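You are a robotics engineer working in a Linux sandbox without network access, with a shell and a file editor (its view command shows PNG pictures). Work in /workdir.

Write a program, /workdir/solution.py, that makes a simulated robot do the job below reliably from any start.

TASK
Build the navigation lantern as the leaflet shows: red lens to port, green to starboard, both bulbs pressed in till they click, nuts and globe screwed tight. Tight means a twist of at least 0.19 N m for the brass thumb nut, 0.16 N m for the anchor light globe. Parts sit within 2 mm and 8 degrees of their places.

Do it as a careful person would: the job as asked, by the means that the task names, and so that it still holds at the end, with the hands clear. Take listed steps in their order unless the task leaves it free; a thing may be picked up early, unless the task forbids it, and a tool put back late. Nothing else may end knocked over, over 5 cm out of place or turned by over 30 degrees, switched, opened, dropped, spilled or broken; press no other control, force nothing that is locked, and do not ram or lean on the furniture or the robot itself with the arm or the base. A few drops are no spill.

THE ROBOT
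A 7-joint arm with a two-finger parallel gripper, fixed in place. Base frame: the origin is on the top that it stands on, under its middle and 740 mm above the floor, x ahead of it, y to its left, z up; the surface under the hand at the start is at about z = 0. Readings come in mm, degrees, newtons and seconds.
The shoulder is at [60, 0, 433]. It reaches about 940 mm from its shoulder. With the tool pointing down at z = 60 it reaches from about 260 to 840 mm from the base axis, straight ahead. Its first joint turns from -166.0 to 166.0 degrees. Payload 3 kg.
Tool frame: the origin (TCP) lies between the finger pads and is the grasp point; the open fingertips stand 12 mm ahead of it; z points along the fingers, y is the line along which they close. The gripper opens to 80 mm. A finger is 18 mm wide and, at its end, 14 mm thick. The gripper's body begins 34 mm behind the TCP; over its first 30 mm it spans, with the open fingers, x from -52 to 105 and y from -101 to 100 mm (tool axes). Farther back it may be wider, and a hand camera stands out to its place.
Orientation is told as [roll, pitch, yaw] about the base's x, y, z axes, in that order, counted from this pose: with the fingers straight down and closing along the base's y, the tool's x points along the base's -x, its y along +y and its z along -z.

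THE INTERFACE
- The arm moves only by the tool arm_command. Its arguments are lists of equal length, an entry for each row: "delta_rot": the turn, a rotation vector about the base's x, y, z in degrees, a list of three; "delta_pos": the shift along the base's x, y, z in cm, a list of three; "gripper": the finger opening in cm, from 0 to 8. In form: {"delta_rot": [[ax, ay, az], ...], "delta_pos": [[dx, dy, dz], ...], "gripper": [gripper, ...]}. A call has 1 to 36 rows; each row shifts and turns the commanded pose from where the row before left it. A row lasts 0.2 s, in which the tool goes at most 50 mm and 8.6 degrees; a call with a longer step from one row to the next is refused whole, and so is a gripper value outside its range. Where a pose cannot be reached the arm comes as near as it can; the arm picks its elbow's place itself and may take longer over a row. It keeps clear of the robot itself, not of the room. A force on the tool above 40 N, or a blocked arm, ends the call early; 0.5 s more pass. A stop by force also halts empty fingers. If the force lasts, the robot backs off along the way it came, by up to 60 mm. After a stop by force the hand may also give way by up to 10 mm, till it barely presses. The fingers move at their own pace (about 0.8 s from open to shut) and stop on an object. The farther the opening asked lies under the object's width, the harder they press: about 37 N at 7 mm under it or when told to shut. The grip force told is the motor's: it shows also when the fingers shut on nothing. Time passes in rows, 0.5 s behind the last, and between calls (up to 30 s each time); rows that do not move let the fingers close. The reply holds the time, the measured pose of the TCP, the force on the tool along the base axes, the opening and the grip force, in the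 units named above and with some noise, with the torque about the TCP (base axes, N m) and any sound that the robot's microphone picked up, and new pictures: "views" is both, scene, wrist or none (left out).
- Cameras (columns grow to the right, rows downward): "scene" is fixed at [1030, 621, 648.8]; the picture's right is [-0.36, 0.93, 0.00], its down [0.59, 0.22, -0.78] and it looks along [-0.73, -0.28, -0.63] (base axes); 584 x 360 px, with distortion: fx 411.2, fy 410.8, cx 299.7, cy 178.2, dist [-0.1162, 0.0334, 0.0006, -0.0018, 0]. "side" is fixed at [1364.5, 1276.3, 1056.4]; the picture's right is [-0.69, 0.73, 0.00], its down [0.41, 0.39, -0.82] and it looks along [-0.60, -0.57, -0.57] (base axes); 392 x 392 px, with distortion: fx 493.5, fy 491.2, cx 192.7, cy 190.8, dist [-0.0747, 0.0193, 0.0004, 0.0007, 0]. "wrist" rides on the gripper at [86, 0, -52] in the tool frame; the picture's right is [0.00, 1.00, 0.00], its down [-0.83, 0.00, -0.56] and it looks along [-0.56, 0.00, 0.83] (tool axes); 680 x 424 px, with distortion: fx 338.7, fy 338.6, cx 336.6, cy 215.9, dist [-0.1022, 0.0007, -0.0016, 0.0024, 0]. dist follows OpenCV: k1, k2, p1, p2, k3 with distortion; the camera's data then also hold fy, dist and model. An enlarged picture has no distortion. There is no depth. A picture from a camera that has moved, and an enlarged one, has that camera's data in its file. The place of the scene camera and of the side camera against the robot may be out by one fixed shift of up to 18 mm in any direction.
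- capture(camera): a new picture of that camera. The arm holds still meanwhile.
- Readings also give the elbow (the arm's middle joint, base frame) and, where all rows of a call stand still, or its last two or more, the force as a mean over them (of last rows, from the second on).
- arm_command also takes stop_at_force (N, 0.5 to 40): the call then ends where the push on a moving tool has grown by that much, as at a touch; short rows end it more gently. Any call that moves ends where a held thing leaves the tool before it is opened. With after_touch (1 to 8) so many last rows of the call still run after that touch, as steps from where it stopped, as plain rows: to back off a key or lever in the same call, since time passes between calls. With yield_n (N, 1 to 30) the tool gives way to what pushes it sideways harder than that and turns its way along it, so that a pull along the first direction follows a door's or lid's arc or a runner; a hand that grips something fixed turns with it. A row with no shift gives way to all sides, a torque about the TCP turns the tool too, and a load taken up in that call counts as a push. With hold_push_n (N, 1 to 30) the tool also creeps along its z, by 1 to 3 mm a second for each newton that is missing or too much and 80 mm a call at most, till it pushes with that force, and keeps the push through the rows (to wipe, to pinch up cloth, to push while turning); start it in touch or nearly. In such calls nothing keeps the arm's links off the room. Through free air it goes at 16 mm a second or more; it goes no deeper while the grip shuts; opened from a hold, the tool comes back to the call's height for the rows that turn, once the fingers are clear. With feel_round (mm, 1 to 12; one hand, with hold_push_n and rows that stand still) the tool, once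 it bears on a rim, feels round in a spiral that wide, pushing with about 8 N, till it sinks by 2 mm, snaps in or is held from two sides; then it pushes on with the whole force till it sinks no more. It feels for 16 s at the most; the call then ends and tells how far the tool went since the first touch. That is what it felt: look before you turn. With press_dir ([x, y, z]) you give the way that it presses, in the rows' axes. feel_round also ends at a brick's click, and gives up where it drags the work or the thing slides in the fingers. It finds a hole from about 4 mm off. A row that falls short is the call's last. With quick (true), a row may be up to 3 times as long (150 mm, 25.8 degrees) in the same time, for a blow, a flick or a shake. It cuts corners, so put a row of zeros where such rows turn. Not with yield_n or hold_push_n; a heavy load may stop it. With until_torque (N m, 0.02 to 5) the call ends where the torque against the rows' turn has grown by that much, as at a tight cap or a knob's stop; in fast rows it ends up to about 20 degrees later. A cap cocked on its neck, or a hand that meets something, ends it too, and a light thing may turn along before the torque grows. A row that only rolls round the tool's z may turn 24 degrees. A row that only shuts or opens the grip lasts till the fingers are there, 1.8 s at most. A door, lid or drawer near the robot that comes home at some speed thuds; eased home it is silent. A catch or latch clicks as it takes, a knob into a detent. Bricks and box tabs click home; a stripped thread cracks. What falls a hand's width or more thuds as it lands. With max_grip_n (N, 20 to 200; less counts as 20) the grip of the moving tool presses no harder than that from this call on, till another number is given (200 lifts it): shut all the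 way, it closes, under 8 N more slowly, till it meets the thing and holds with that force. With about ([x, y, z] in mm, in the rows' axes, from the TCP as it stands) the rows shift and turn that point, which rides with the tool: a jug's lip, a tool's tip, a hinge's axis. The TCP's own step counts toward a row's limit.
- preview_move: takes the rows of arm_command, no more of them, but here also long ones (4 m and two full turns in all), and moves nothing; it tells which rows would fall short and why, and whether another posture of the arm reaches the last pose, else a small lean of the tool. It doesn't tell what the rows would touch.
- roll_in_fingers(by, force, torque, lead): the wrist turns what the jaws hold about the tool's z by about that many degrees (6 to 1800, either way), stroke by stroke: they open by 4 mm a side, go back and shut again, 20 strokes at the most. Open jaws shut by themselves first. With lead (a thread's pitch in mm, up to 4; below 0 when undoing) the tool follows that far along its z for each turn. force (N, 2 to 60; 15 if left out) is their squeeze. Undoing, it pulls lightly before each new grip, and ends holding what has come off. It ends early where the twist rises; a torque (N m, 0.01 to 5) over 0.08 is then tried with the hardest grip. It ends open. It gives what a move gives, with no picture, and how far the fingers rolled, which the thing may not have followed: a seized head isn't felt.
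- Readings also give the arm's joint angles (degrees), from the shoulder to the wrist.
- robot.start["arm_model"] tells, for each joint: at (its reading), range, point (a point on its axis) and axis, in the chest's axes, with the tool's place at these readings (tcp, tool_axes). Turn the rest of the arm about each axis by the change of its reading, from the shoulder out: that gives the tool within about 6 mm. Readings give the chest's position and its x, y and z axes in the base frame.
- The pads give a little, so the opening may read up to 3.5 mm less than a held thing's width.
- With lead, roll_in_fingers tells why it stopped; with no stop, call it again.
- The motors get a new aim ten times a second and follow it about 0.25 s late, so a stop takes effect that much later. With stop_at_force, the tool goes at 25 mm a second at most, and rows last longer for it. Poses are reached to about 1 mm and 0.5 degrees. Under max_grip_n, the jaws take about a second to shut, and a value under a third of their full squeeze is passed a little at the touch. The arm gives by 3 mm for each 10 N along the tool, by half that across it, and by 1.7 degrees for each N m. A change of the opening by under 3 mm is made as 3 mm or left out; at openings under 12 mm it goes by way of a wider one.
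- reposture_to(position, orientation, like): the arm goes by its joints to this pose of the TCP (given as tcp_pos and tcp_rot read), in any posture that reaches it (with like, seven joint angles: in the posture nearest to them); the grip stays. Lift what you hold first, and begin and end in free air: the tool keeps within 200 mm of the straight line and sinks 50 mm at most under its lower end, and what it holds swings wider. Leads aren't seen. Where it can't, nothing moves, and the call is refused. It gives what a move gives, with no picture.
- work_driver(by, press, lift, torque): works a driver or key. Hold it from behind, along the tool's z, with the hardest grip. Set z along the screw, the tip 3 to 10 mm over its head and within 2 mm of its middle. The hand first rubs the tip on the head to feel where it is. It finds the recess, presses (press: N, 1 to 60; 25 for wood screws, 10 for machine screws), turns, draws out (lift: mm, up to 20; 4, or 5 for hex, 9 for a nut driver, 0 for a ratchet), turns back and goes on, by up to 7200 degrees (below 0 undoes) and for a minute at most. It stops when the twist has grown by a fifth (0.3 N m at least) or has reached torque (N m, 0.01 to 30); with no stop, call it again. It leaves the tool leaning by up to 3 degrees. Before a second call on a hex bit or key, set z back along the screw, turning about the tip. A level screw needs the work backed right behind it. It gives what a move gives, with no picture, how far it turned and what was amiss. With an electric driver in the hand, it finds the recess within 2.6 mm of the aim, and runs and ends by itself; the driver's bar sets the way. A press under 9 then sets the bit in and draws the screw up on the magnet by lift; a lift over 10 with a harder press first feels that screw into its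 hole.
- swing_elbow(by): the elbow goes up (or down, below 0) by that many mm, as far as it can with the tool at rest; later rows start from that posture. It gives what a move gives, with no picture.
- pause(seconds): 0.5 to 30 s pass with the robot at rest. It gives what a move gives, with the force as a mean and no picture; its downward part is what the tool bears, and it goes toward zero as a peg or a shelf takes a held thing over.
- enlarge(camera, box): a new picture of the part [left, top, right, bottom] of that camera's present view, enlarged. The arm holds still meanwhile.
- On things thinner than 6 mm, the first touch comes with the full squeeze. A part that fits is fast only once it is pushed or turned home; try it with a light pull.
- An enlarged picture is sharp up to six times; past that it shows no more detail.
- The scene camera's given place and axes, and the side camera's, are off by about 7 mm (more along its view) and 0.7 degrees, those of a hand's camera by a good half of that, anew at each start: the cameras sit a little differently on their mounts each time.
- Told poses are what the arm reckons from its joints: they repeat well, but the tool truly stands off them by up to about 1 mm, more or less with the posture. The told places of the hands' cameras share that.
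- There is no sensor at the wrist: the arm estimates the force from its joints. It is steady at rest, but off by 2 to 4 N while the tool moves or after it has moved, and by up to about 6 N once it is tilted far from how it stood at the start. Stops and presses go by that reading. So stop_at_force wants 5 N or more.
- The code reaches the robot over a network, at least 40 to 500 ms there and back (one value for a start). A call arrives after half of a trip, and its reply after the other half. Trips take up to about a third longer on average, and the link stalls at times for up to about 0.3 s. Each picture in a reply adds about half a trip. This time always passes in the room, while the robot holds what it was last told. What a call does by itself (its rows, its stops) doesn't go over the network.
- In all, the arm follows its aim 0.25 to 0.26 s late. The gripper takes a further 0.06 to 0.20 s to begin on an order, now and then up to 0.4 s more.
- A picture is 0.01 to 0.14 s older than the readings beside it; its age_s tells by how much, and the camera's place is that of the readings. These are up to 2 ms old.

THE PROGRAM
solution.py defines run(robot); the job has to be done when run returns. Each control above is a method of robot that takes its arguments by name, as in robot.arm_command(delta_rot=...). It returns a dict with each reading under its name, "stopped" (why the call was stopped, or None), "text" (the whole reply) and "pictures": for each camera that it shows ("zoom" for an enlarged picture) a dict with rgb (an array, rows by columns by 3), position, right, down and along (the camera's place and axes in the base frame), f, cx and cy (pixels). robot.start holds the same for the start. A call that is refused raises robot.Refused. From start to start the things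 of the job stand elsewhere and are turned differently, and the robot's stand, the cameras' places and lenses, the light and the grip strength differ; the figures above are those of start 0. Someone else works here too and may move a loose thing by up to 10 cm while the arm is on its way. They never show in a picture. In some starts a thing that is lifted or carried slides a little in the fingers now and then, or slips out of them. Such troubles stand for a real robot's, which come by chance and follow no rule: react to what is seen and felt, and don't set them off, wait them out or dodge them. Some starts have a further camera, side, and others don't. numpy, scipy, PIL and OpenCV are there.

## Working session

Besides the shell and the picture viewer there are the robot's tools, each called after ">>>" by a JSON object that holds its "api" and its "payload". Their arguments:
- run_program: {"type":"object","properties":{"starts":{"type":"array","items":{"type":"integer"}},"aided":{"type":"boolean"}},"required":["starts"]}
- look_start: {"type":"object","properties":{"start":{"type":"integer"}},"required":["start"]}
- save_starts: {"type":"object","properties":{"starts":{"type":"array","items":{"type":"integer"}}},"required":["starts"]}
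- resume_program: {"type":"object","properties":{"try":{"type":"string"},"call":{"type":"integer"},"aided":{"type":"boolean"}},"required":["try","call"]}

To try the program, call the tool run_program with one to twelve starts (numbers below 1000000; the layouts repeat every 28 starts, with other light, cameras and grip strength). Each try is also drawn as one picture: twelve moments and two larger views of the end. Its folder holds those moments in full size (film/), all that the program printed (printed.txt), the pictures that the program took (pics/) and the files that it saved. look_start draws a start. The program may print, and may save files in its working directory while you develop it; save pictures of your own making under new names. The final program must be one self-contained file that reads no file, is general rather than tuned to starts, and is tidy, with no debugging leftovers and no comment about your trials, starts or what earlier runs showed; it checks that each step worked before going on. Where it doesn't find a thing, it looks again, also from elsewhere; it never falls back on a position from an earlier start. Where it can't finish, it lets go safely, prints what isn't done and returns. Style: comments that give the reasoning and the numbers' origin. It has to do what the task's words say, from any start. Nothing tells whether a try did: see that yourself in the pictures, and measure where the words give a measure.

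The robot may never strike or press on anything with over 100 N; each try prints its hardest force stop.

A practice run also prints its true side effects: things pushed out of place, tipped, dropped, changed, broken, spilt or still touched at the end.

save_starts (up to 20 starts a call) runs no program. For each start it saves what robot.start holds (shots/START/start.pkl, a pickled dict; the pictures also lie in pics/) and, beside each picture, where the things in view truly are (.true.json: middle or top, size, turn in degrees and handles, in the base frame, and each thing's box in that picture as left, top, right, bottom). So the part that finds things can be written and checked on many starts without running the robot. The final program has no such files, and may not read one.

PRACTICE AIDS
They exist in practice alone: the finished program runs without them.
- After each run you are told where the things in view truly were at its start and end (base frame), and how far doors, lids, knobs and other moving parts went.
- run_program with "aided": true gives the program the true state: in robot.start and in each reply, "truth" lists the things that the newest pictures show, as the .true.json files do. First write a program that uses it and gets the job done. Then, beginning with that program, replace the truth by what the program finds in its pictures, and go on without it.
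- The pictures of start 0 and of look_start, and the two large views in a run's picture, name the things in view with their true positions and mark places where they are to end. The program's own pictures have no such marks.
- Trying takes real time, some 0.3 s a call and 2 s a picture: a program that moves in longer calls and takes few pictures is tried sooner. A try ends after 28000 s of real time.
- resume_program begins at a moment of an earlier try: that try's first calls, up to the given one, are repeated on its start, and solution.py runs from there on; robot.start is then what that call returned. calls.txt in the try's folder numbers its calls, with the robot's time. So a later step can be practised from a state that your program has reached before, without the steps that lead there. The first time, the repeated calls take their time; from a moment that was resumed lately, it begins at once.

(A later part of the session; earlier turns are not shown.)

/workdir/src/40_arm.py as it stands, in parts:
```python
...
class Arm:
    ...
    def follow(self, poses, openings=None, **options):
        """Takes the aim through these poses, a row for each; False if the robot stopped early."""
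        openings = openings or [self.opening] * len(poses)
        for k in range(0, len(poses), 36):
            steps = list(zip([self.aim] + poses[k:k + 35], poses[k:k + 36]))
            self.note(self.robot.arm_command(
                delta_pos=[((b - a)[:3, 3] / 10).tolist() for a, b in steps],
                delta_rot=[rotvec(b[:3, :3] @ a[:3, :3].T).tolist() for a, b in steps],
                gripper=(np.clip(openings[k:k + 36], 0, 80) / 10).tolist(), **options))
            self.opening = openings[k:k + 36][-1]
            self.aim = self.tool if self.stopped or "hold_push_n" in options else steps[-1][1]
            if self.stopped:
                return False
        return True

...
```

>>> {"api": "run_program", "payload": {"starts": [69,78,79,82,84,85,86,87,88,89]}}

```text
start 69: the program ran to its end; ended at 1727 s after 1002 calls; force stops 0; side effects: none; picture: runs/036_start69/film.png
truly, at the start (base frame, mm): light screen middle [739.0, 230.0, 32.0], turned -45.0 degrees; light screen middle [559.0, 197.0, 32.0], turned -94.0 degrees; red side lens middle [631.0, 320.0, 32.0], turned -90.0 degrees; white stern lens middle [614.0, 428.0, 32.0], turned -28.0 degrees; green side lens middle [715.0, 198.0, 32.0], turned -132.0 degrees; lantern deck middle [399.0, -123.0, 18.0], turned -135.0 degrees; large lantern bulb middle [586.0, 157.0, 21.0], turned 32.0 degrees; small lantern bulb middle [332.0, -226.0, 28.0], turned -135.0 degrees; brass thumb nut middle [180.0, -59.0, 17.0], turned -153.0 degrees; brass thumb nut middle [284.0, 49.0, 17.0], turned 78.0 degrees; brass thumb nut middle [262.0, -52.0, 17.0], turned -170.0 degrees; anchor light globe middle [228.0, -149.0, 37.0], turned 28.0 degrees; lantern kit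 board middle [488.0, 71.0, 9.0], turned -135.0 degrees; lantern foot middle [506.0, 53.0, 58.0], turned -135.0 degrees
truly, at the end (base frame, mm): light screen middle [518.0, 82.0, 68.0], turned 67.0 degrees; light screen middle [477.0, 41.0, 68.0], turned -158.0 degrees; red side lens middle [538.0, 59.0, 68.0], turned 11.0 degrees; white stern lens middle [485.0, 73.0, 68.0], turned 135.0 degrees; green side lens middle [500.0, 21.0, 68.0], turned -101.0 degrees; lantern deck middle [512.0, 46.0, 100.0], turned -135.0 degrees; large lantern bulb middle [506.0, 53.0, 65.0], turned -28.0 degrees; small lantern bulb middle [506.0, 53.0, 115.0], turned -80.0 degrees; brass thumb nut middle [453.0, 31.0, 104.0], turned 85.0 degrees; brass thumb nut middle [546.0, 13.0, 104.0], turned -123.0 degrees; brass thumb nut middle [528.0, 106.0, 103.0], turned -113.0 degrees; anchor light globe middle [506.0, 53.0, 124.0], turned 139.0 degrees; lantern foot middle [506.0, 53.0, 58.0], turned -135.0 degrees; lantern kit board middle [488.0, 71.0, 9.0], turned -135.0 degrees; lantern leaflet middle [667.0, -152.0, 133.0], turned -135.0 degrees
DROPPED large bulb [-47.0,70.0,151.0]
Trouble: stopped on the way: test drop
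DROPPED screen [-30.0,75.0,154.0]
Trouble: stopped on the way: test drop
DROPPED screen [55.0,101.0,156.0]
Trouble: stopped on the way: test drop
DROPPED green lens [-52.0,73.0,153.0]
Trouble: stopped on the way: test drop
DROPPED small bulb [72.0,-139.0,127.0]
Trouble: stopped on the way: test drop
reached 19 t0 real 3099 calls 1001

start 78: the program ran to its end; ended at 1517 s after 912 calls; force stops 0; side effects: none; picture: runs/036_start78/film.png
truly, at the start (base frame, mm): light screen middle [428.0, 231.0, 32.0], turned 30.0 degrees; light screen middle [613.0, -17.0, 32.0], turned 113.0 degrees; red side lens middle [628.0, 408.0, 32.0], turned -117.0 degrees; white stern lens middle [712.0, 310.0, 32.0], turned 35.0 degrees; green side lens middle [802.0, 234.0, 32.0], turned 98.0 degrees; lantern deck middle [399.0, -123.0, 18.0], turned -135.0 degrees; large lantern bulb middle [714.0, 92.0, 21.0], turned -42.0 degrees; small lantern bulb middle [332.0, -226.0, 28.0], turned -135.0 degrees; brass thumb nut middle [350.0, -26.0, 17.0], turned -156.0 degrees; brass thumb nut middle [285.0, -44.0, 17.0], turned -49.0 degrees; brass thumb nut middle [190.0, -73.0, 17.0], turned -71.0 degrees; anchor light globe middle [199.0, -171.0, 37.0], turned -9.0 degrees; lantern foot middle [506.0, 53.0, 58.0], turned -135.0 degrees; lantern leaflet middle [713.0, -98.0, 133.0], turned -135.0 degrees; lantern kit board middle [488.0, 71.0, 9.0], turned -135.0 degrees
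truly, at the end (base frame, mm): light screen middle [476.0, 41.0, 68.0], turned -158.0 degrees; light screen middle [518.0, 82.0, 68.0], turned 67.0 degrees; red side lens middle [537.0, 60.0, 68.0], turned 11.0 degrees; white stern lens middle [485.0, 74.0, 68.0], turned 135.0 degrees; green side lens middle [499.0, 21.0, 68.0], turned -101.0 degrees; lantern deck middle [512.0, 48.0, 100.0], turned -135.0 degrees; large lantern bulb middle [505.0, 53.0, 65.0], turned -160.0 degrees; small lantern bulb middle [506.0, 54.0, 115.0], turned -45.0 degrees; brass thumb nut middle [527.0, 106.0, 103.0], turned -96.0 degrees; brass thumb nut middle [546.0, 13.0, 104.0], turned 112.0 degrees; brass thumb nut middle [453.0, 32.0, 104.0], turned -119.0 degrees; anchor light globe middle [506.0, 54.0, 124.0], turned 94.0 degrees; lantern foot middle [505.0, 53.0, 58.0], turned -135.0 degrees; lantern kit board middle [488.0, 71.0, 9.0], turned -135.0 degrees; lantern leaflet middle [713.0, -98.0, 133.0], turned -135.0 degrees
truly, parts that move: blue mailer left front ear turns from 90 (shut) to 0 (open) degrees: -0 at the start, -0 to -0 on the way, -0 at the end; blue mailer front wall turns from 90 (shut) to 0 (open) degrees: 0 at the start, 0 to 0 on the way, 0 at the end; blue mailer right front ear turns from 90 (shut) to 0 (open) degrees: -0 at the start, -0 to -0 on the way, -0 at the end
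Trouble: the fingers did not shut on the large bulb
DROPPED red lens [-86.0,268.0,152.0]
Trouble: stopped on the way: test drop
DROPPED green lens [83.0,116.0,157.0]
Trouble: stopped on the way: test drop
Trouble: the fingers did not shut on the green lens
DROPPED nut [-34.0,-142.0,129.0]
Trouble: stopped on the way: test drop
reached 19 t0 real 2879 calls 911

start 79: the program ran to its end; ended at 1680 s after 812 calls; force stops 0; side effects: none; picture: runs/036_start79/film.png
truly, at the start (base frame, mm): light screen middle [397.0, 725.0, 32.0], turned -88.0 degrees; light screen middle [405.0, 614.0, 32.0], turned 104.0 degrees; red side lens middle [158.0, 742.0, 32.0], turned -133.0 degrees; white stern lens middle [270.0, 711.0, 32.0], turned -179.0 degrees; green side lens middle [285.0, 625.0, 32.0], turned 105.0 degrees; lantern deck middle [369.0, 195.0, 18.0], turned -90.0 degrees; large lantern bulb middle [265.0, 558.0, 21.0], turned -5.0 degrees; small lantern bulb middle [395.0, 75.0, 28.0], turned -90.0 degrees; brass thumb nut middle [185.0, 292.0, 17.0], turned 111.0 degrees; brass thumb nut middle [258.0, 226.0, 17.0], turned -159.0 degrees; brass thumb nut middle [189.0, 77.0, 17.0], turned -156.0 degrees; anchor light globe middle [301.0, 78.0, 37.0], turned 138.0 degrees; lantern foot middle [320.0, 395.0, 58.0], turned -90.0 degrees; lantern kit board middle [295.0, 395.0, 9.0], turned -90.0 degrees; lantern leaflet middle [584.0, 407.0, 133.0], turned -91.0 degrees
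truly, at the end (base frame, mm): light screen middle [309.0, 366.0, 68.0], turned -112.0 degrees; light screen middle [309.0, 424.0, 68.0], turned 113.0 degrees; red side lens middle [339.0, 422.0, 68.0], turned 56.0 degrees; white stern lens middle [291.0, 395.0, 68.0], turned -179.0 degrees; green side lens middle [339.0, 368.0, 68.0], turned -56.0 degrees; lantern deck middle [329.0, 396.0, 100.0], turned -90.0 degrees; large lantern bulb middle [321.0, 395.0, 65.0], turned 60.0 degrees; small lantern bulb middle [321.0, 396.0, 115.0], turned -90.0 degrees; brass thumb nut middle [378.0, 395.0, 104.0], turned -85.0 degrees; brass thumb nut middle [299.0, 342.0, 104.0], turned -22.0 degrees; brass thumb nut middle [299.0, 447.0, 103.0], turned -113.0 degrees; anchor light globe middle [321.0, 396.0, 124.0], turned 128.0 degrees; lantern foot middle [321.0, 395.0, 58.0], turned -90.0 degrees; lantern kit board middle [295.0, 395.0, 9.0], turned -90.0 degrees; lantern leaflet middle [584.0, 407.0, 133.0], turned -91.0 degrees
DROPPED nut [-37.0,-69.0,142.0]
Trouble: stopped on the way: test drop
Trouble: the nut is no longer as it was seen
DROPPED nut [6.0,-153.0,119.0]
Trouble: stopped on the way: test drop
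DROPPED globe [40.0,-57.0,174.0]
Trouble: stopped on the way: test drop
reached 19 t0 real 3014 calls 811

start 82: the program ran to its end; ended at 1226 s after 743 calls; force stops 0; side effects: none; picture: runs/036_start82/film.png
truly, at the start (base frame, mm): light screen middle [173.0, 500.0, 32.0], turned -25.0 degrees; light screen middle [280.0, 615.0, 32.0], turned 51.0 degrees; red side lens middle [316.0, 747.0, 32.0], turned 77.0 degrees; white stern lens middle [199.0, 644.0, 32.0], turned -3.0 degrees; green side lens middle [119.0, 616.0, 12.0], turned -151.0 degrees; lantern deck middle [369.0, 195.0, 18.0], turned -90.0 degrees; large lantern bulb middle [450.0, 483.0, 21.0], turned 84.0 degrees; small lantern bulb middle [335.0, 105.0, 18.0], turned -59.0 degrees; brass thumb nut middle [145.0, 265.0, 17.0], turned 160.0 degrees; brass thumb nut middle [279.0, 207.0, 17.0], turned 57.0 degrees; brass thumb nut middle [278.0, 116.0, 17.0], turned 161.0 degrees; anchor light globe middle [263.0, 49.0, 37.0], turned 104.0 degrees; lantern foot middle [320.0, 395.0, 58.0], turned -90.0 degrees; lantern kit board middle [295.0, 395.0, 9.0], turned -90.0 degrees; lantern leaflet middle [581.0, 432.0, 133.0], turned -90.0 degrees
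truly, at the end (base frame, mm): light screen middle [308.0, 424.0, 68.0], turned 113.0 degrees; light screen middle [308.0, 366.0, 68.0], turned -113.0 degrees; red side lens middle [339.0, 422.0, 68.0], turned 56.0 degrees; white stern lens middle [291.0, 395.0, 68.0], turned -180.0 degrees; green side lens middle [338.0, 368.0, 68.0], turned -56.0 degrees; lantern deck middle [328.0, 395.0, 100.0], turned -90.0 degrees; large lantern bulb middle [320.0, 395.0, 65.0], turned -59.0 degrees; small lantern bulb middle [335.0, 105.0, 18.0], turned -59.0 degrees; brass thumb nut middle [298.0, 448.0, 104.0], turned -63.0 degrees; brass thumb nut middle [316.0, 330.0, 29.0], turned 64.0 degrees; brass thumb nut middle [377.0, 395.0, 105.0], turned -128.0 degrees; anchor light globe middle [263.0, 49.0, 37.0], turned 104.0 degrees; lantern foot middle [320.0, 395.0, 58.0], turned -90.0 degrees; lantern kit board middle [295.0, 395.0, 9.0], turned -90.0 degrees; lantern leaflet middle [581.0, 432.0, 133.0], turned -90.0 degrees
DROPPED large bulb [38.0,156.0,119.0]
Trouble: stopped on the way: test drop
DROPPED screen [-36.0,207.0,111.0]
Trouble: stopped on the way: test drop
DROPPED stern lens [-44.0,72.0,155.0]
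Trouble: stopped on the way: test drop
DROPPED nut [-18.0,-152.0,115.0]
Trouble: stopped on the way: test drop
DROPPED nut [-5.0,-66.0,142.0]
Trouble: stopped on the way: test drop
Trouble: the hand can't get at the nut
Trouble: the hand can't get at the nut
Trouble: the hand can't get at the nut
Trouble: the hand can't get at the nut
Trouble: the hand can't get at the nut
Trouble: the hand can't get at the nut
Trouble: the hand can't get at the nut
Trouble: the hand can't get at the nut
Trouble: the hand can't get at the nut
Trouble: the hand can't get at the nut
NOT DONE 10 put the starboard nut on

start 84: the program ran to its end; ended at 1871 s after 1084 calls; force stops 8, the hardest at 106 N; side effects: none; picture: runs/036_start84/film.png
truly, at the start (base frame, mm): light screen middle [323.0, 419.0, 32.0], turned 44.0 degrees; light screen middle [545.0, 281.0, 32.0], turned -17.0 degrees; red side lens middle [690.0, 367.0, 32.0], turned 104.0 degrees; white stern lens middle [700.0, 300.0, 32.0], turned -71.0 degrees; green side lens middle [500.0, 441.0, 32.0], turned -69.0 degrees; lantern deck middle [195.0, 231.0, 18.0], turned 180.0 degrees; large lantern bulb middle [426.0, 162.0, 21.0], turned 0.0 degrees; small lantern bulb middle [236.0, 324.0, 18.0], turned -94.0 degrees; brass thumb nut middle [166.0, 343.0, 17.0], turned 10.0 degrees; brass thumb nut middle [261.0, 379.0, 17.0], turned -147.0 degrees; brass thumb nut middle [92.0, 408.0, 17.0], turned 131.0 degrees; anchor light globe middle [13.0, 364.0, 37.0], turned -106.0 degrees; lantern kit board middle [395.0, 305.0, 9.0], turned 180.0 degrees; lantern foot middle [395.0, 280.0, 58.0], turned 180.0 degrees
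truly, at the end (base frame, mm): light screen middle [361.0, 299.0, 68.0], turned 160.0 degrees; light screen middle [418.0, 301.0, 68.0], turned 25.0 degrees; red side lens middle [418.0, 271.0, 68.0], turned -31.0 degrees; white stern lens middle [389.0, 316.0, 68.0], turned 93.0 degrees; green side lens middle [364.0, 268.0, 68.0], turned -143.0 degrees; lantern deck middle [390.0, 279.0, 100.0], turned -177.0 degrees; large lantern bulb middle [390.0, 288.0, 65.0], turned -15.0 degrees; small lantern bulb middle [390.0, 288.0, 115.0], turned 111.0 degrees; brass thumb nut middle [442.0, 312.0, 103.0], turned -40.0 degrees; brass thumb nut middle [393.0, 231.0, 104.0], turned -66.0 degrees; brass thumb nut middle [336.0, 307.0, 104.0], turned -33.0 degrees; anchor light globe middle [390.0, 288.0, 128.0], turned -149.0 degrees; lantern leaflet middle [410.0, 17.0, 133.0], turned -179.0 degrees; lantern foot middle [390.0, 288.0, 58.0], turned -177.0 degrees; lantern kit board middle [395.0, 305.0, 9.0], turned 180.0 degrees
DROPPED red lens [-91.0,282.0,150.0]
Trouble: stopped on the way: test drop
Trouble: the globe is not to be seen in its place
Trouble: stopped on the way: stopped in row 1: the force on the tool passed its limit at 40 N (the readings are from after the stop); the commanded pose is now the measured one
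Trouble: stopped on the way: the force on the tool passed its limit at 106 N (the readings are from after the stop); the commanded pose is now the measured one
Trouble: stopped on the way: the force on the tool passed its limit at 51 N (the readings are from after the stop); the commanded pose is now the measured one
Trouble: stopped on the way: the force on the tool passed its limit at 63 N (the readings are from after the stop); the commanded pose is now the measured one
Trouble: stopped on the way: the force on the tool passed its limit at 59 N (the readings are from after the stop); the commanded pose is now the measured one
Trouble: stopped on the way: the force on the tool passed its limit at 54 N (the readings are from after the stop); the commanded pose is now the measured one
Trouble: stopped on the way: the force on the tool passed its limit at 69 N (the readings are from after the stop); the commanded pose is now the measured one
Trouble: stopped on the way: the force on the tool passed its limit at 81 N (the readings are from after the stop); the commanded pose is now the measured one
Trouble: no globe is to be seen
NOT DONE 18 screw the globe on

start 85: the program ran to its end; ended at 354 s after 184 calls; force stops 0; side effects: none; picture: runs/036_start85/film.png
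truly, at the start (base frame, mm): light screen middle [176.0, -470.0, 32.0], turned -18.0 degrees; light screen middle [-6.0, -620.0, 32.0], turned 80.0 degrees; red side lens middle [261.0, -666.0, 32.0], turned 27.0 degrees; white stern lens middle [362.0, -639.0, 32.0], turned 146.0 degrees; green side lens middle [284.0, -802.0, 32.0], turned -144.0 degrees; lantern deck middle [-123.0, -398.0, 18.0], turned 135.0 degrees; large lantern bulb middle [67.0, -690.0, 21.0], turned 25.0 degrees; small lantern bulb middle [-51.0, -311.0, 18.0], turned -130.0 degrees; brass thumb nut middle [74.0, -339.0, 17.0], turned -140.0 degrees; brass thumb nut middle [21.0, -259.0, 17.0], turned -50.0 degrees; brass thumb nut middle [-122.0, -267.0, 17.0], turned -104.0 degrees; anchor light globe middle [-133.0, -170.0, 37.0], turned -99.0 degrees; lantern foot middle [53.0, -506.0, 58.0], turned 135.0 degrees; lantern kit board middle [71.0, -488.0, 9.0], turned 135.0 degrees
truly, at the end (base frame, mm): light screen middle [82.0, -518.0, 68.0], turned -22.0 degrees; light screen middle [24.0, -617.0, 20.0], turned 62.0 degrees; red side lens middle [261.0, -666.0, 32.0], turned 27.0 degrees; white stern lens middle [362.0, -640.0, 32.0], turned 146.0 degrees; green side lens middle [284.0, -802.0, 32.0], turned -144.0 degrees; lantern deck middle [-123.0, -399.0, 18.0], turned 135.0 degrees; large lantern bulb middle [53.0, -506.0, 65.0], turned 35.0 degrees; small lantern bulb middle [-53.0, -310.0, 18.0], turned 140.0 degrees; brass thumb nut middle [74.0, -339.0, 17.0], turned -140.0 degrees; brass thumb nut middle [21.0, -259.0, 17.0], turned -50.0 degrees; brass thumb nut middle [-122.0, -267.0, 17.0], turned -104.0 degrees; anchor light globe middle [-133.0, -170.0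, 37.0], turned -99.0 degrees; lantern leaflet middle [-153.0, -691.0, 133.0], turned 135.0 degrees; lantern foot middle [53.0, -506.0, 58.0], turned 135.0 degrees; lantern kit board middle [71.0, -488.0, 9.0], turned 135.0 degrees
DROPPED screen [80.0,23.0,159.0]
Trouble: stopped on the way: test drop
Trouble: the hand can't get at the screen
Trouble: the hand can't get at the screen
Trouble: the hand can't get at the screen
Trouble: the hand can't get at the screen
Trouble: the hand can't get at the screen
Trouble: the hand can't get at the screen
Trouble: the hand can't get at the screen
Trouble: the hand can't get at the screen
Trouble: the hand can't get at the screen
NOT DONE 3 set the starboard screen in

start 86: the program ran to its end; ended at 1826 s after 1071 calls; force stops 0; side effects: none; picture: runs/036_start86/film.png
truly, at the start (base frame, mm): light screen middle [176.0, 348.0, 32.0], turned -92.0 degrees; light screen middle [387.0, 597.0, 32.0], turned -33.0 degrees; red side lens middle [258.0, 760.0, 32.0], turned -130.0 degrees; white stern lens middle [148.0, 730.0, 32.0], turned 26.0 degrees; green side lens middle [169.0, 451.0, 32.0], turned 78.0 degrees; lantern deck middle [369.0, 195.0, 18.0], turned -90.0 degrees; large lantern bulb middle [443.0, 512.0, 21.0], turned 155.0 degrees; small lantern bulb middle [395.0, 75.0, 28.0], turned -90.0 degrees; brass thumb nut middle [170.0, 83.0, 17.0], turned -172.0 degrees; brass thumb nut middle [270.0, 203.0, 17.0], turned -85.0 degrees; brass thumb nut middle [278.0, 138.0, 17.0], turned -173.0 degrees; anchor light globe middle [289.0, 33.0, 37.0], turned 134.0 degrees; lantern kit board middle [295.0, 395.0, 9.0], turned -90.0 degrees; lantern foot middle [320.0, 395.0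, 58.0], turned -90.0 degrees
truly, at the end (base frame, mm): light screen middle [308.0, 366.0, 68.0], turned -112.0 degrees; light screen middle [308.0, 424.0, 68.0], turned 113.0 degrees; red side lens middle [339.0, 422.0, 68.0], turned 56.0 degrees; white stern lens middle [291.0, 394.0, 68.0], turned 179.0 degrees; green side lens middle [338.0, 369.0, 68.0], turned -56.0 degrees; lantern deck middle [337.0, 384.0, 106.0], turned -94.0 degrees; large lantern bulb middle [320.0, 395.0, 65.0], turned -156.0 degrees; small lantern bulb middle [395.0, 75.0, 28.0], turned -90.0 degrees; brass thumb nut middle [170.0, 83.0, 17.0], turned -172.0 degrees; brass thumb nut middle [270.0, 203.0, 17.0], turned -85.0 degrees; brass thumb nut middle [278.0, 138.0, 17.0], turned -173.0 degrees; anchor light globe middle [289.0, 33.0, 37.0], turned 134.0 degrees; lantern foot middle [320.0, 395.0, 58.0], turned -90.0 degrees; lantern kit board middle [295.0, 395.0, 9.0], turned -90.0 degrees; lantern leaflet middle [585.0, 380.0, 133.0], turned -89.0 degrees
DROPPED screen [-52.0,8.0,146.0]
Trouble: stopped on the way: test drop
Trouble: the hand can't get at the screen
Trouble: the hand can't get at the screen
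Trouble: stopped on the way: the held thing left the tool; the commanded pose is now the measured one
Trouble: no deck is to be seen
Trouble: no deck is to be seen
Trouble: no deck is to be seen
Trouble: no deck is to be seen
Trouble: no deck is to be seen
Trouble: no deck is to be seen
Trouble: no deck is to be seen
Trouble: no deck is to be seen
Trouble: no deck is to be seen
NOT DONE 7 put the deck on

start 87: the program ran to its end; ended at 711 s after 492 calls; force stops 0; side effects: nl screen1 is still touched; picture: runs/036_start87/film.png
truly, at the start (base frame, mm): light screen middle [184.0, -152.0, 32.0], turned 62.0 degrees; light screen middle [452.0, -96.0, 32.0], turned -72.0 degrees; red side lens middle [164.0, 102.0, 32.0], turned -122.0 degrees; white stern lens middle [318.0, 170.0, 32.0], turned -59.0 degrees; green side lens middle [188.0, -70.0, 32.0], turned -144.0 degrees; lantern deck middle [369.0, -405.0, 18.0], turned -90.0 degrees; large lantern bulb middle [307.0, 19.0, 21.0], turned 56.0 degrees; small lantern bulb middle [275.0, -359.0, 18.0], turned 65.0 degrees; brass thumb nut middle [180.0, -377.0, 17.0], turned 178.0 degrees; brass thumb nut middle [164.0, -505.0, 17.0], turned 111.0 degrees; brass thumb nut middle [210.0, -471.0, 17.0], turned -90.0 degrees; anchor light globe middle [277.0, -521.0, 37.0], turned -173.0 degrees; lantern foot middle [320.0, -205.0, 58.0], turned -90.0 degrees; lantern kit board middle [295.0, -205.0, 9.0], turned -90.0 degrees
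truly, at the end (base frame, mm): light screen middle [308.0, -176.0, 68.0], turned 113.0 degrees; light screen middle [378.0, 57.0, 22.0], turned 44.0 degrees; red side lens middle [164.0, 102.0, 32.0], turned -123.0 degrees; white stern lens middle [318.0, 170.0, 32.0], turned -59.0 degrees; green side lens middle [188.0, -70.0, 32.0], turned -144.0 degrees; lantern deck middle [369.0, -405.0, 18.0], turned -90.0 degrees; large lantern bulb middle [320.0, -205.0, 65.0], turned 63.0 degrees; small lantern bulb middle [276.0, -360.0, 18.0], turned -24.0 degrees; brass thumb nut middle [180.0, -377.0, 17.0], turned 178.0 degrees; brass thumb nut middle [164.0, -505.0, 17.0], turned 111.0 degrees; brass thumb nut middle [210.0, -471.0, 17.0], turned -90.0 degrees; anchor light globe middle [277.0, -521.0, 37.0], turned -173.0 degrees; lantern foot middle [320.0, -205.0, 58.0], turned -90.0 degrees; lantern kit board middle [295.0, -205.0, 9.0], turned -90.0 degrees; white washing basket middle [280.0, 348.0, 30.0], turned 0.0 degrees; teal crew t-shirt middle [272.0, 356.0, 34.0], its own corners (two of the hem, then the upper outer ends) [[238.0, 245.0, 11.0], [329.0, 351.0, 6.0], [315.0, 364.0, 18.0], [198.0, 317.0, 5.0]], the middle of its top edge [301.0, 419.0, 9.0], 19% lying open
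DROPPED large bulb [85.0,119.0,125.0]
Trouble: stopped on the way: test drop
Trouble: the screen met something above the board
Trouble: the screen met something above the board
Trouble: the screen met something above the board
Trouble: the screen met something above the board
Trouble: the screen met something above the board
Trouble: the screen met something above the board
Trouble: the screen met something above the board
Trouble: the screen met something above the board
Trouble: the screen met something above the board
Trouble: the screen met something above the board
NOT DONE 3 set the starboard screen in
Trouble: the screen met something above the board
Trouble: the screen met something above the board
Trouble: the screen met something above the board
Trouble: the screen met something above the board
Trouble: the screen met something above the board
Trouble: the screen met something above the board
Trouble: the screen met something above the board
Trouble: the screen met something above the board
Trouble: the screen met something above the board
Trouble: the screen met something above the board

start 88: the program ran to its end; ended at 1838 s after 984 calls; force stops 0; side effects: none; picture: runs/036_start88/film.png
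truly, at the start (base frame, mm): light screen middle [420.0, 450.0, 32.0], turned -21.0 degrees; light screen middle [616.0, 315.0, 32.0], turned 17.0 degrees; red side lens middle [728.0, 413.0, 32.0], turned -40.0 degrees; white stern lens middle [762.0, 292.0, 32.0], turned 168.0 degrees; green side lens middle [648.0, 225.0, 32.0], turned 115.0 degrees; lantern deck middle [195.0, 231.0, 18.0], turned 180.0 degrees; large lantern bulb middle [572.0, 166.0, 21.0], turned 158.0 degrees; small lantern bulb middle [235.0, 394.0, 18.0], turned -163.0 degrees; brass thumb nut middle [186.0, 434.0, 17.0], turned -113.0 degrees; brass thumb nut middle [126.0, 458.0, 17.0], turned 68.0 degrees; brass thumb nut middle [44.0, 385.0, 17.0], turned 28.0 degrees; anchor light globe middle [60.0, 315.0, 37.0], turned 180.0 degrees; lantern leaflet middle [418.0, 12.0, 133.0], turned 178.0 degrees; lantern foot middle [395.0, 280.0, 58.0], turned 180.0 degrees; lantern kit board middle [395.0, 305.0, 9.0], turned 180.0 degrees
truly, at the end (base frame, mm): light screen middle [424.0, 291.0, 68.0], turned 22.0 degrees; light screen middle [366.0, 292.0, 68.0], turned 158.0 degrees; red side lens middle [421.0, 261.0, 68.0], turned -34.0 degrees; white stern lens middle [396.0, 309.0, 68.0], turned 91.0 degrees; green side lens middle [369.0, 261.0, 68.0], turned -146.0 degrees; lantern deck middle [395.0, 271.0, 100.0], turned 180.0 degrees; large lantern bulb middle [395.0, 280.0, 65.0], turned -139.0 degrees; small lantern bulb middle [395.0, 279.0, 115.0], turned 154.0 degrees; brass thumb nut middle [343.0, 301.0, 104.0], turned 51.0 degrees; brass thumb nut middle [395.0, 223.0, 104.0], turned -163.0 degrees; brass thumb nut middle [448.0, 301.0, 103.0], turned 41.0 degrees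; anchor light globe middle [395.0, 279.0, 124.0], turned 169.0 degrees; lantern foot middle [395.0, 280.0, 58.0], turned 180.0 degrees; lantern kit board middle [395.0, 305.0, 9.0], turned 180.0 degrees; lantern leaflet middle [418.0, 12.0, 133.0], turned 178.0 degrees
DROPPED large bulb [-6.0,87.0,152.0]
Trouble: stopped on the way: test drop
DROPPED screen [-32.0,38.0,161.0]
Trouble: stopped on the way: test drop
DROPPED green lens [13.0,144.0,139.0]
Trouble: stopped on the way: test drop
DROPPED nut [-67.0,-85.0,135.0]
Trouble: stopped on the way: test drop
Trouble: the fingers did not shut on the globe
reached 19 t0 real 3325 calls 983

start 89: the program ran to its end; ended at 393 s after 215 calls; force stops 0; side effects: none; picture: runs/036_start89/film.png
truly, at the start (base frame, mm): light screen middle [54.0, 543.0, 23.0], turned 34.0 degrees; light screen middle [438.0, 409.0, 32.0], turned -167.0 degrees; red side lens middle [147.0, 669.0, 32.0], turned -143.0 degrees; white stern lens middle [245.0, 661.0, 32.0], turned -109.0 degrees; green side lens middle [382.0, 725.0, 32.0], turned 111.0 degrees; lantern deck middle [369.0, 195.0, 18.0], turned -90.0 degrees; large lantern bulb middle [296.0, 607.0, 21.0], turned -78.0 degrees; small lantern bulb middle [171.0, 155.0, 18.0], turned 60.0 degrees; brass thumb nut middle [164.0, 283.0, 17.0], turned -107.0 degrees; brass thumb nut middle [249.0, 233.0, 17.0], turned -176.0 degrees; brass thumb nut middle [305.0, 39.0, 17.0], turned -19.0 degrees; anchor light globe middle [231.0, 50.0, 37.0], turned -1.0 degrees; lantern kit board middle [295.0, 395.0, 9.0], turned -90.0 degrees; lantern foot middle [320.0, 395.0, 58.0], turned -90.0 degrees
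truly, at the end (base frame, mm): light screen middle [308.0, 424.0, 68.0], turned 112.0 degrees; light screen middle [280.0, 539.0, 15.0], turned 25.0 degrees; red side lens middle [147.0, 669.0, 32.0], turned -143.0 degrees; white stern lens middle [245.0, 661.0, 32.0], turned -109.0 degrees; green side lens middle [382.0, 725.0, 32.0], turned 111.0 degrees; lantern deck middle [369.0, 195.0, 18.0], turned -90.0 degrees; large lantern bulb middle [320.0, 395.0, 65.0], turned -127.0 degrees; small lantern bulb middle [174.0, 155.0, 18.0], turned -13.0 degrees; brass thumb nut middle [164.0, 283.0, 17.0], turned -108.0 degrees; brass thumb nut middle [249.0, 233.0, 17.0], turned -176.0 degrees; brass thumb nut middle [305.0, 39.0, 17.0], turned -19.0 degrees; anchor light globe middle [231.0, 50.0, 37.0], turned -1.0 degrees; lantern foot middle [320.0, 395.0, 58.0], turned -90.0 degrees; lantern kit board middle [295.0, 395.0, 9.0], turned -90.0 degrees; lantern leaflet middle [577.0, 363.0, 133.0], turned -91.0 degrees
DROPPED screen [13.0,88.0,161.0]
Trouble: stopped on the way: test drop
Trouble: the hand can't get at the screen
Trouble: the hand can't get at the screen
Trouble: the hand can't get at the screen
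Trouble: the hand can't get at the screen
Trouble: the hand can't get at the screen
Trouble: the hand can't get at the screen
Trouble: the hand can't get at the screen
Trouble: the hand can't get at the screen
Trouble: the hand can't get at the screen
Trouble: the hand can't get at the screen
NOT DONE 3 set the starboard screen in
```

```bash
cd /workdir; cp -r src src_bak12; n=$(grep -n 'STATE 18' runs/036_start84/trace.txt | cut -d: -f1); sed -n "$((n+1)),$((n+75))p" runs/036_start84/trace.txt | grep -v -e ' pause' -e ' enlarge' | cut -c1-200 | sed 's/ M\[[^]]*\]//; s/arm_command//' | sed -n 8,48p; ls runs/036_start84/*sits* | tail -3
```

```text
729  {n: 15,d: [0.0,-0.2,-60.1],r: [-0.0,0.1,0.0],g: 62.0,stop_at_force: 8} -> t1220 p[12.7,363.6,42.3] r[0.0,-0.1,60.2] F[3.2,0.7,-0.9] w60.9 g0.2  
730  {n: 1,d: [0.0,0.0,0.0],r: [0.0,0.0,0.0],g: 0.0,max_grip_n: 30} -> t1222 p[12.7,363.5,42.2] r[0.0,-0.1,60.2] F[3.1,0.8,-0.9] w49.5 g24.4  mean force: [3.26, 0.74, -0.
731  {n: 4,d: [0.0,0.0,60.0],r: [-5.0,-0.6,0.0],g: 0.0} -> t1223 p[12.7,362.9,102.8] r[-3.1,4.1,60.1] F[-1.0,2.3,-1.7] w49.5 g24.5  
   # inhand globe 0.83/65 [-0.2  0.  -0.3 -0.  -1.4 -0.1] w 49.5 
734 reposture_to {position: [394.9,280.1,190.0],orientation: [0.0,-0.0,-44.9]} -> t1227 p[395.3,279.7,190.0] r[0.2,-0.3,-44.9] F[1.0,1.5,-2.0] w49.3 g24.8  
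   # inhand globe 0.54/68 [-0.2  0.  -0.3 -0.  -1.4 -0.1] w 49.3 
   # foot [ 0.92 -0.02  0.08 -0.06  0.01 -0.01]
739  {n: 1,d: [-0.4,-0.5,0.0],r: [0.8,1.0,-0.1],g: 0.0} -> t1232 p[394.1,279.8,189.7] r[-0.1,1.2,-45.0] F[-0.4,3.5,-0.1] w49.3 g24.3  
740  {n: 9,d: [0.0,0.0,-44.6],r: [-0.0,-0.0,0.0],g: 0.0,stop_at_force: 8} -> t1234 p[394.6,280.1,145.3] r[0.0,1.2,-45.0] F[0.9,0.4,0.7] w49.3 g24.1  
741  {n: 3,d: [-0.1,-0.2,0.0],r: [-0.0,-0.0,0.0],g: 0.0} -> t1235 p[394.1,279.5,145.1] r[0.0,1.2,-45.0] F[1.1,1.9,-0.5] w49.3 g23.9  
742  {n: 3,d: [0.2,0.1,0.0],r: [0.0,0.0,0.0],g: 0.0} -> t1236 p[394.2,279.6,144.7] r[-0.1,1.2,-45.0] F[0.9,0.2,0.0] w49.3 g23.9  
743  {n: 13,d: [0.0,0.0,-19.0],r: [0.0,0.0,0.0],g: 0.0,stop_at_force: 8} -> t1238 p[394.0,280.4,142.5] r[-0.2,1.1,-45.0] F[2.0,3.7,-1.7] w49.3 g23.7 stopped in row 3: the
744  {n: 2,d: [0.0,0.0,0.0],r: [0.0,0.0,0.0],g: 0.0,hold_push_n: 8,feel_round: 2.5} -> t1255 p[394.1,280.4,142.2] r[-0.3,1.5,-46.3] F[-8.4,13.2,5.5] w49.3 g24.3  mean for
   # lower globe False off [1.2,0.2,12.8] calls 5
   # inhand globe 0.52/67 [ 0.5  0.1  7.2 -0.2 -5.9 -0.2] w 49.3 SLID
747  {n: 5,d: [0.0,0.0,47.8],r: [0.0,0.0,0.0],g: 0.0} -> t1259 p[397.9,276.5,188.4] r[-0.8,1.5,-47.3] F[2.5,-0.1,-31.4] w49.3 g24.3  
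   # inhand globe 0.78/73 [-0.1 -0.   0.5  0.3 -0.1 -0.7] w 49.3 SLID
   # foot [-0.72  0.23  0.51  0.03  0.01  0.1 ]
752  {n: 1,d: [1.0,0.4,0.0],r: [3.3,2.8,0.6],g: 0.0} -> t1264 p[397.8,277.2,188.3] r[-0.6,5.2,-47.2] F[1.4,1.8,-32.4] w49.3 g23.9  
753  {n: 8,d: [0.0,0.0,-36.3],r: [-0.0,-0.0,-0.0],g: 0.0,stop_at_force: 8} -> t1267 p[397.1,276.7,151.2] r[-0.4,5.8,-47.0] F[1.1,-0.1,-30.4] w49.3 g24.2  
754  {n: 3,d: [-1.0,2.1,0.0],r: [0.0,-0.0,0.0],g: 0.0} -> t1268 p[396.3,278.5,151.8] r[-0.4,5.8,-47.0] F[1.4,0.8,-31.6] w49.3 g24.1  
755  {n: 3,d: [-0.6,1.2,0.0],r: [0.0,0.0,0.0],g: 0.0} -> t1270 p[396.5,279.8,151.7] r[-0.4,5.8,-47.0] F[-1.5,0.8,-33.3] w49.3 g23.6  
756  {n: 3,d: [-0.7,0.5,0.0],r: [0.0,0.0,0.0],g: 0.0} -> t1271 p[395.8,280.3,152.0] r[-0.4,5.9,-47.1] F[1.4,4.3,-32.4] w49.3 g23.6  
757  {n: 3,d: [-0.4,0.3,0.0],r: [0.0,0.0,0.0],g: 0.0} -> t1272 p[395.5,280.3,151.7] r[-0.4,5.8,-47.0] F[2.2,2.7,-31.0] w49.3 g24.4  
758  {n: 13,d: [0.0,0.0,-19.0],r: [0.0,0.0,0.0],g: 0.0,stop_at_force: 8} -> t1274 p[395.0,281.1,150.2] r[-0.3,5.6,-47.1] F[0.9,1.1,-32.1] w49.3 g24.4 stopped in row 5: t
759  {n: 2,d: [0.0,0.0,0.0],r: [0.0,0.0,0.0],g: 0.0,hold_push_n: 8,feel_round: 2.5} -> t1277 p[389.6,285.4,144.6] r[0.2,4.3,-46.1] F[-1.5,1.0,-32.9] w49.3 g24.7 stopped i
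   # lower globe True off [7.6,-0.8,6.3] calls 7
   # inhand globe 0.78/72 [-0.5 -0.1  0.1 -0.1 -1.8  1. ] w 49.3 SLID
   # put_in globe height 6.7 calls 25
762  {n: 1,d: [0.0,0.0,0.0],r: [0.0,0.0,0.0],g: 57.5} -> t1281 p[389.8,285.8,145.0] r[0.2,4.2,-46.1] F[0.6,1.1,-0.5] w57.2 g0.0  mean force: [-0.45, 1.64, -7.59]
763  {n: 3,d: [0.0,0.0,45.0],r: [0.0,0.0,0.0],g: 57.5} -> t1283 p[388.7,285.2,188.1] r[0.1,4.3,-46.1] F[2.3,0.2,-0.9] w57.2 g0.2  
764 reposture_to {position: [394.9,280.1,191.1],orientation: [0.0,0.0,-45.0]} -> t1284 p[394.7,281.2,191.0] r[0.1,-0.2,-45.0] F[1.2,2.9,1.4] w57.2 g0.0  
765  {n: 1,d: [0.0,0.0,0.0],r: [0.0,0.0,0.0],g: 80.0} -> t1285 p[394.9,280.4,190.7] r[0.1,-0.2,-45.0] F[1.7,0.2,-1.5] w80.1 g0.0  mean force: [1.8, 0.92, -1.27]
   # sits globe 0.66 [ 1.5 -2.1 -0.5  2.5  3.7  0.2]
768  {n: 1,d: [0.0,0.0,0.0],r: [0.0,0.0,0.0],g: 64.0,max_grip_n: 200} -> t1287 p[394.9,280.4,190.6] r[0.1,-0.2,-45.0] F[1.7,0.2,-1.5] w64.0 g0.1  mean force: [1.73, 0.19,
769  {n: 11,d: [-1.8,3.4,-50.7],r: [0.0,0.0,0.0],g: 64.0,stop_at_force: 8} -> t1290 p[393.1,283.4,140.2] r[0.1,-0.2,-45.0] F[1.3,3.3,0.4] w64.0 g0.0  
770 roll_in_fingers {by: 360.0,lead: 3.0,force: 30,torque: 0.35} -> t1320 p[389.9,287.3,136.9] r[-0.2,-0.7,-45.0] F[-1.1,1.7,-1.6] w74.4 g0.1  mean force: [-1.4, 1.93, -1.26] | fin
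771  {n: 2,d: [0.0,0.0,45.0],r: [0.0,0.0,0.0],g: 74.4} -> t1322 p[390.0,287.1,182.1] r[-0.2,-0.8,-45.0] F[1.7,3.4,0.1] w74.4 g0.0  
772 reposture_to {position: [394.9,280.1,191.1],orientation: [0.0,0.0,-45.0]} -> t1323 p[395.0,280.4,191.3] r[-0.1,0.2,-45.0] F[1.1,1.3,0.0] w74.4 g0.0  
773  {n: 1,d: [0.0,0.0,0.0],r: [0.0,0.0,0.0],g: 80.0} -> t1324 p[395.1,280.5,191.2] r[-0.1,0.2,-45.0] F[1.0,1.3,0.2] w80.1 g0.0  mean force: [1.07, 1.35, 0.23]
   # sits globe 0.53 [ 0.1  1.5  6.2 -3.4  0.7 -0.1]
runs/036_start84/o0775_sits.jpg
runs/036_start84/o0778_sits.jpg
runs/036_start84/o0781_sits.jpg
```

```bash
cd /workdir; ls; wc src/*.py; ls runs | tail -30
```

```text
build.py
pics
runs
shots
solution.py
src
src_bak10
src_bak11
src_bak12
src_bak6
src_bak7
src_bak8
src_bak9
start0
tmp
trc
   152    702   5336 src/10_geom.py
   207   1377  10263 src/20_fit.py
   104    837   5379 src/30_shapes.py
   111    822   5714 src/35_kinds.py
   228   1614  12370 src/38_see.py
   156    895   7691 src/40_arm.py
   363   2637  18551 src/50_plan.py
   372   2574  20624 src/60_bench.py
   315   1821  15234 src/70_hand.py
   270   1562  12814 src/80_job.py
     8     25    264 src/90_run.py
    31    265   2398 src/dev_log.py
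  2317  15131 116638 total
033_start70
033_start71
034_start58
034_start60
034_start61
034_start69
034_start72
034_start73
034_start74
034_start75
034_start76
034_start77
034_start80
034_start83
035_start58
035_start61
035_start69
035_start72
035_start73
035_start75
036_start69
036_start78
036_start79
036_start82
036_start84
036_start85
036_start86
036_start87
036_start88
036_start89
```

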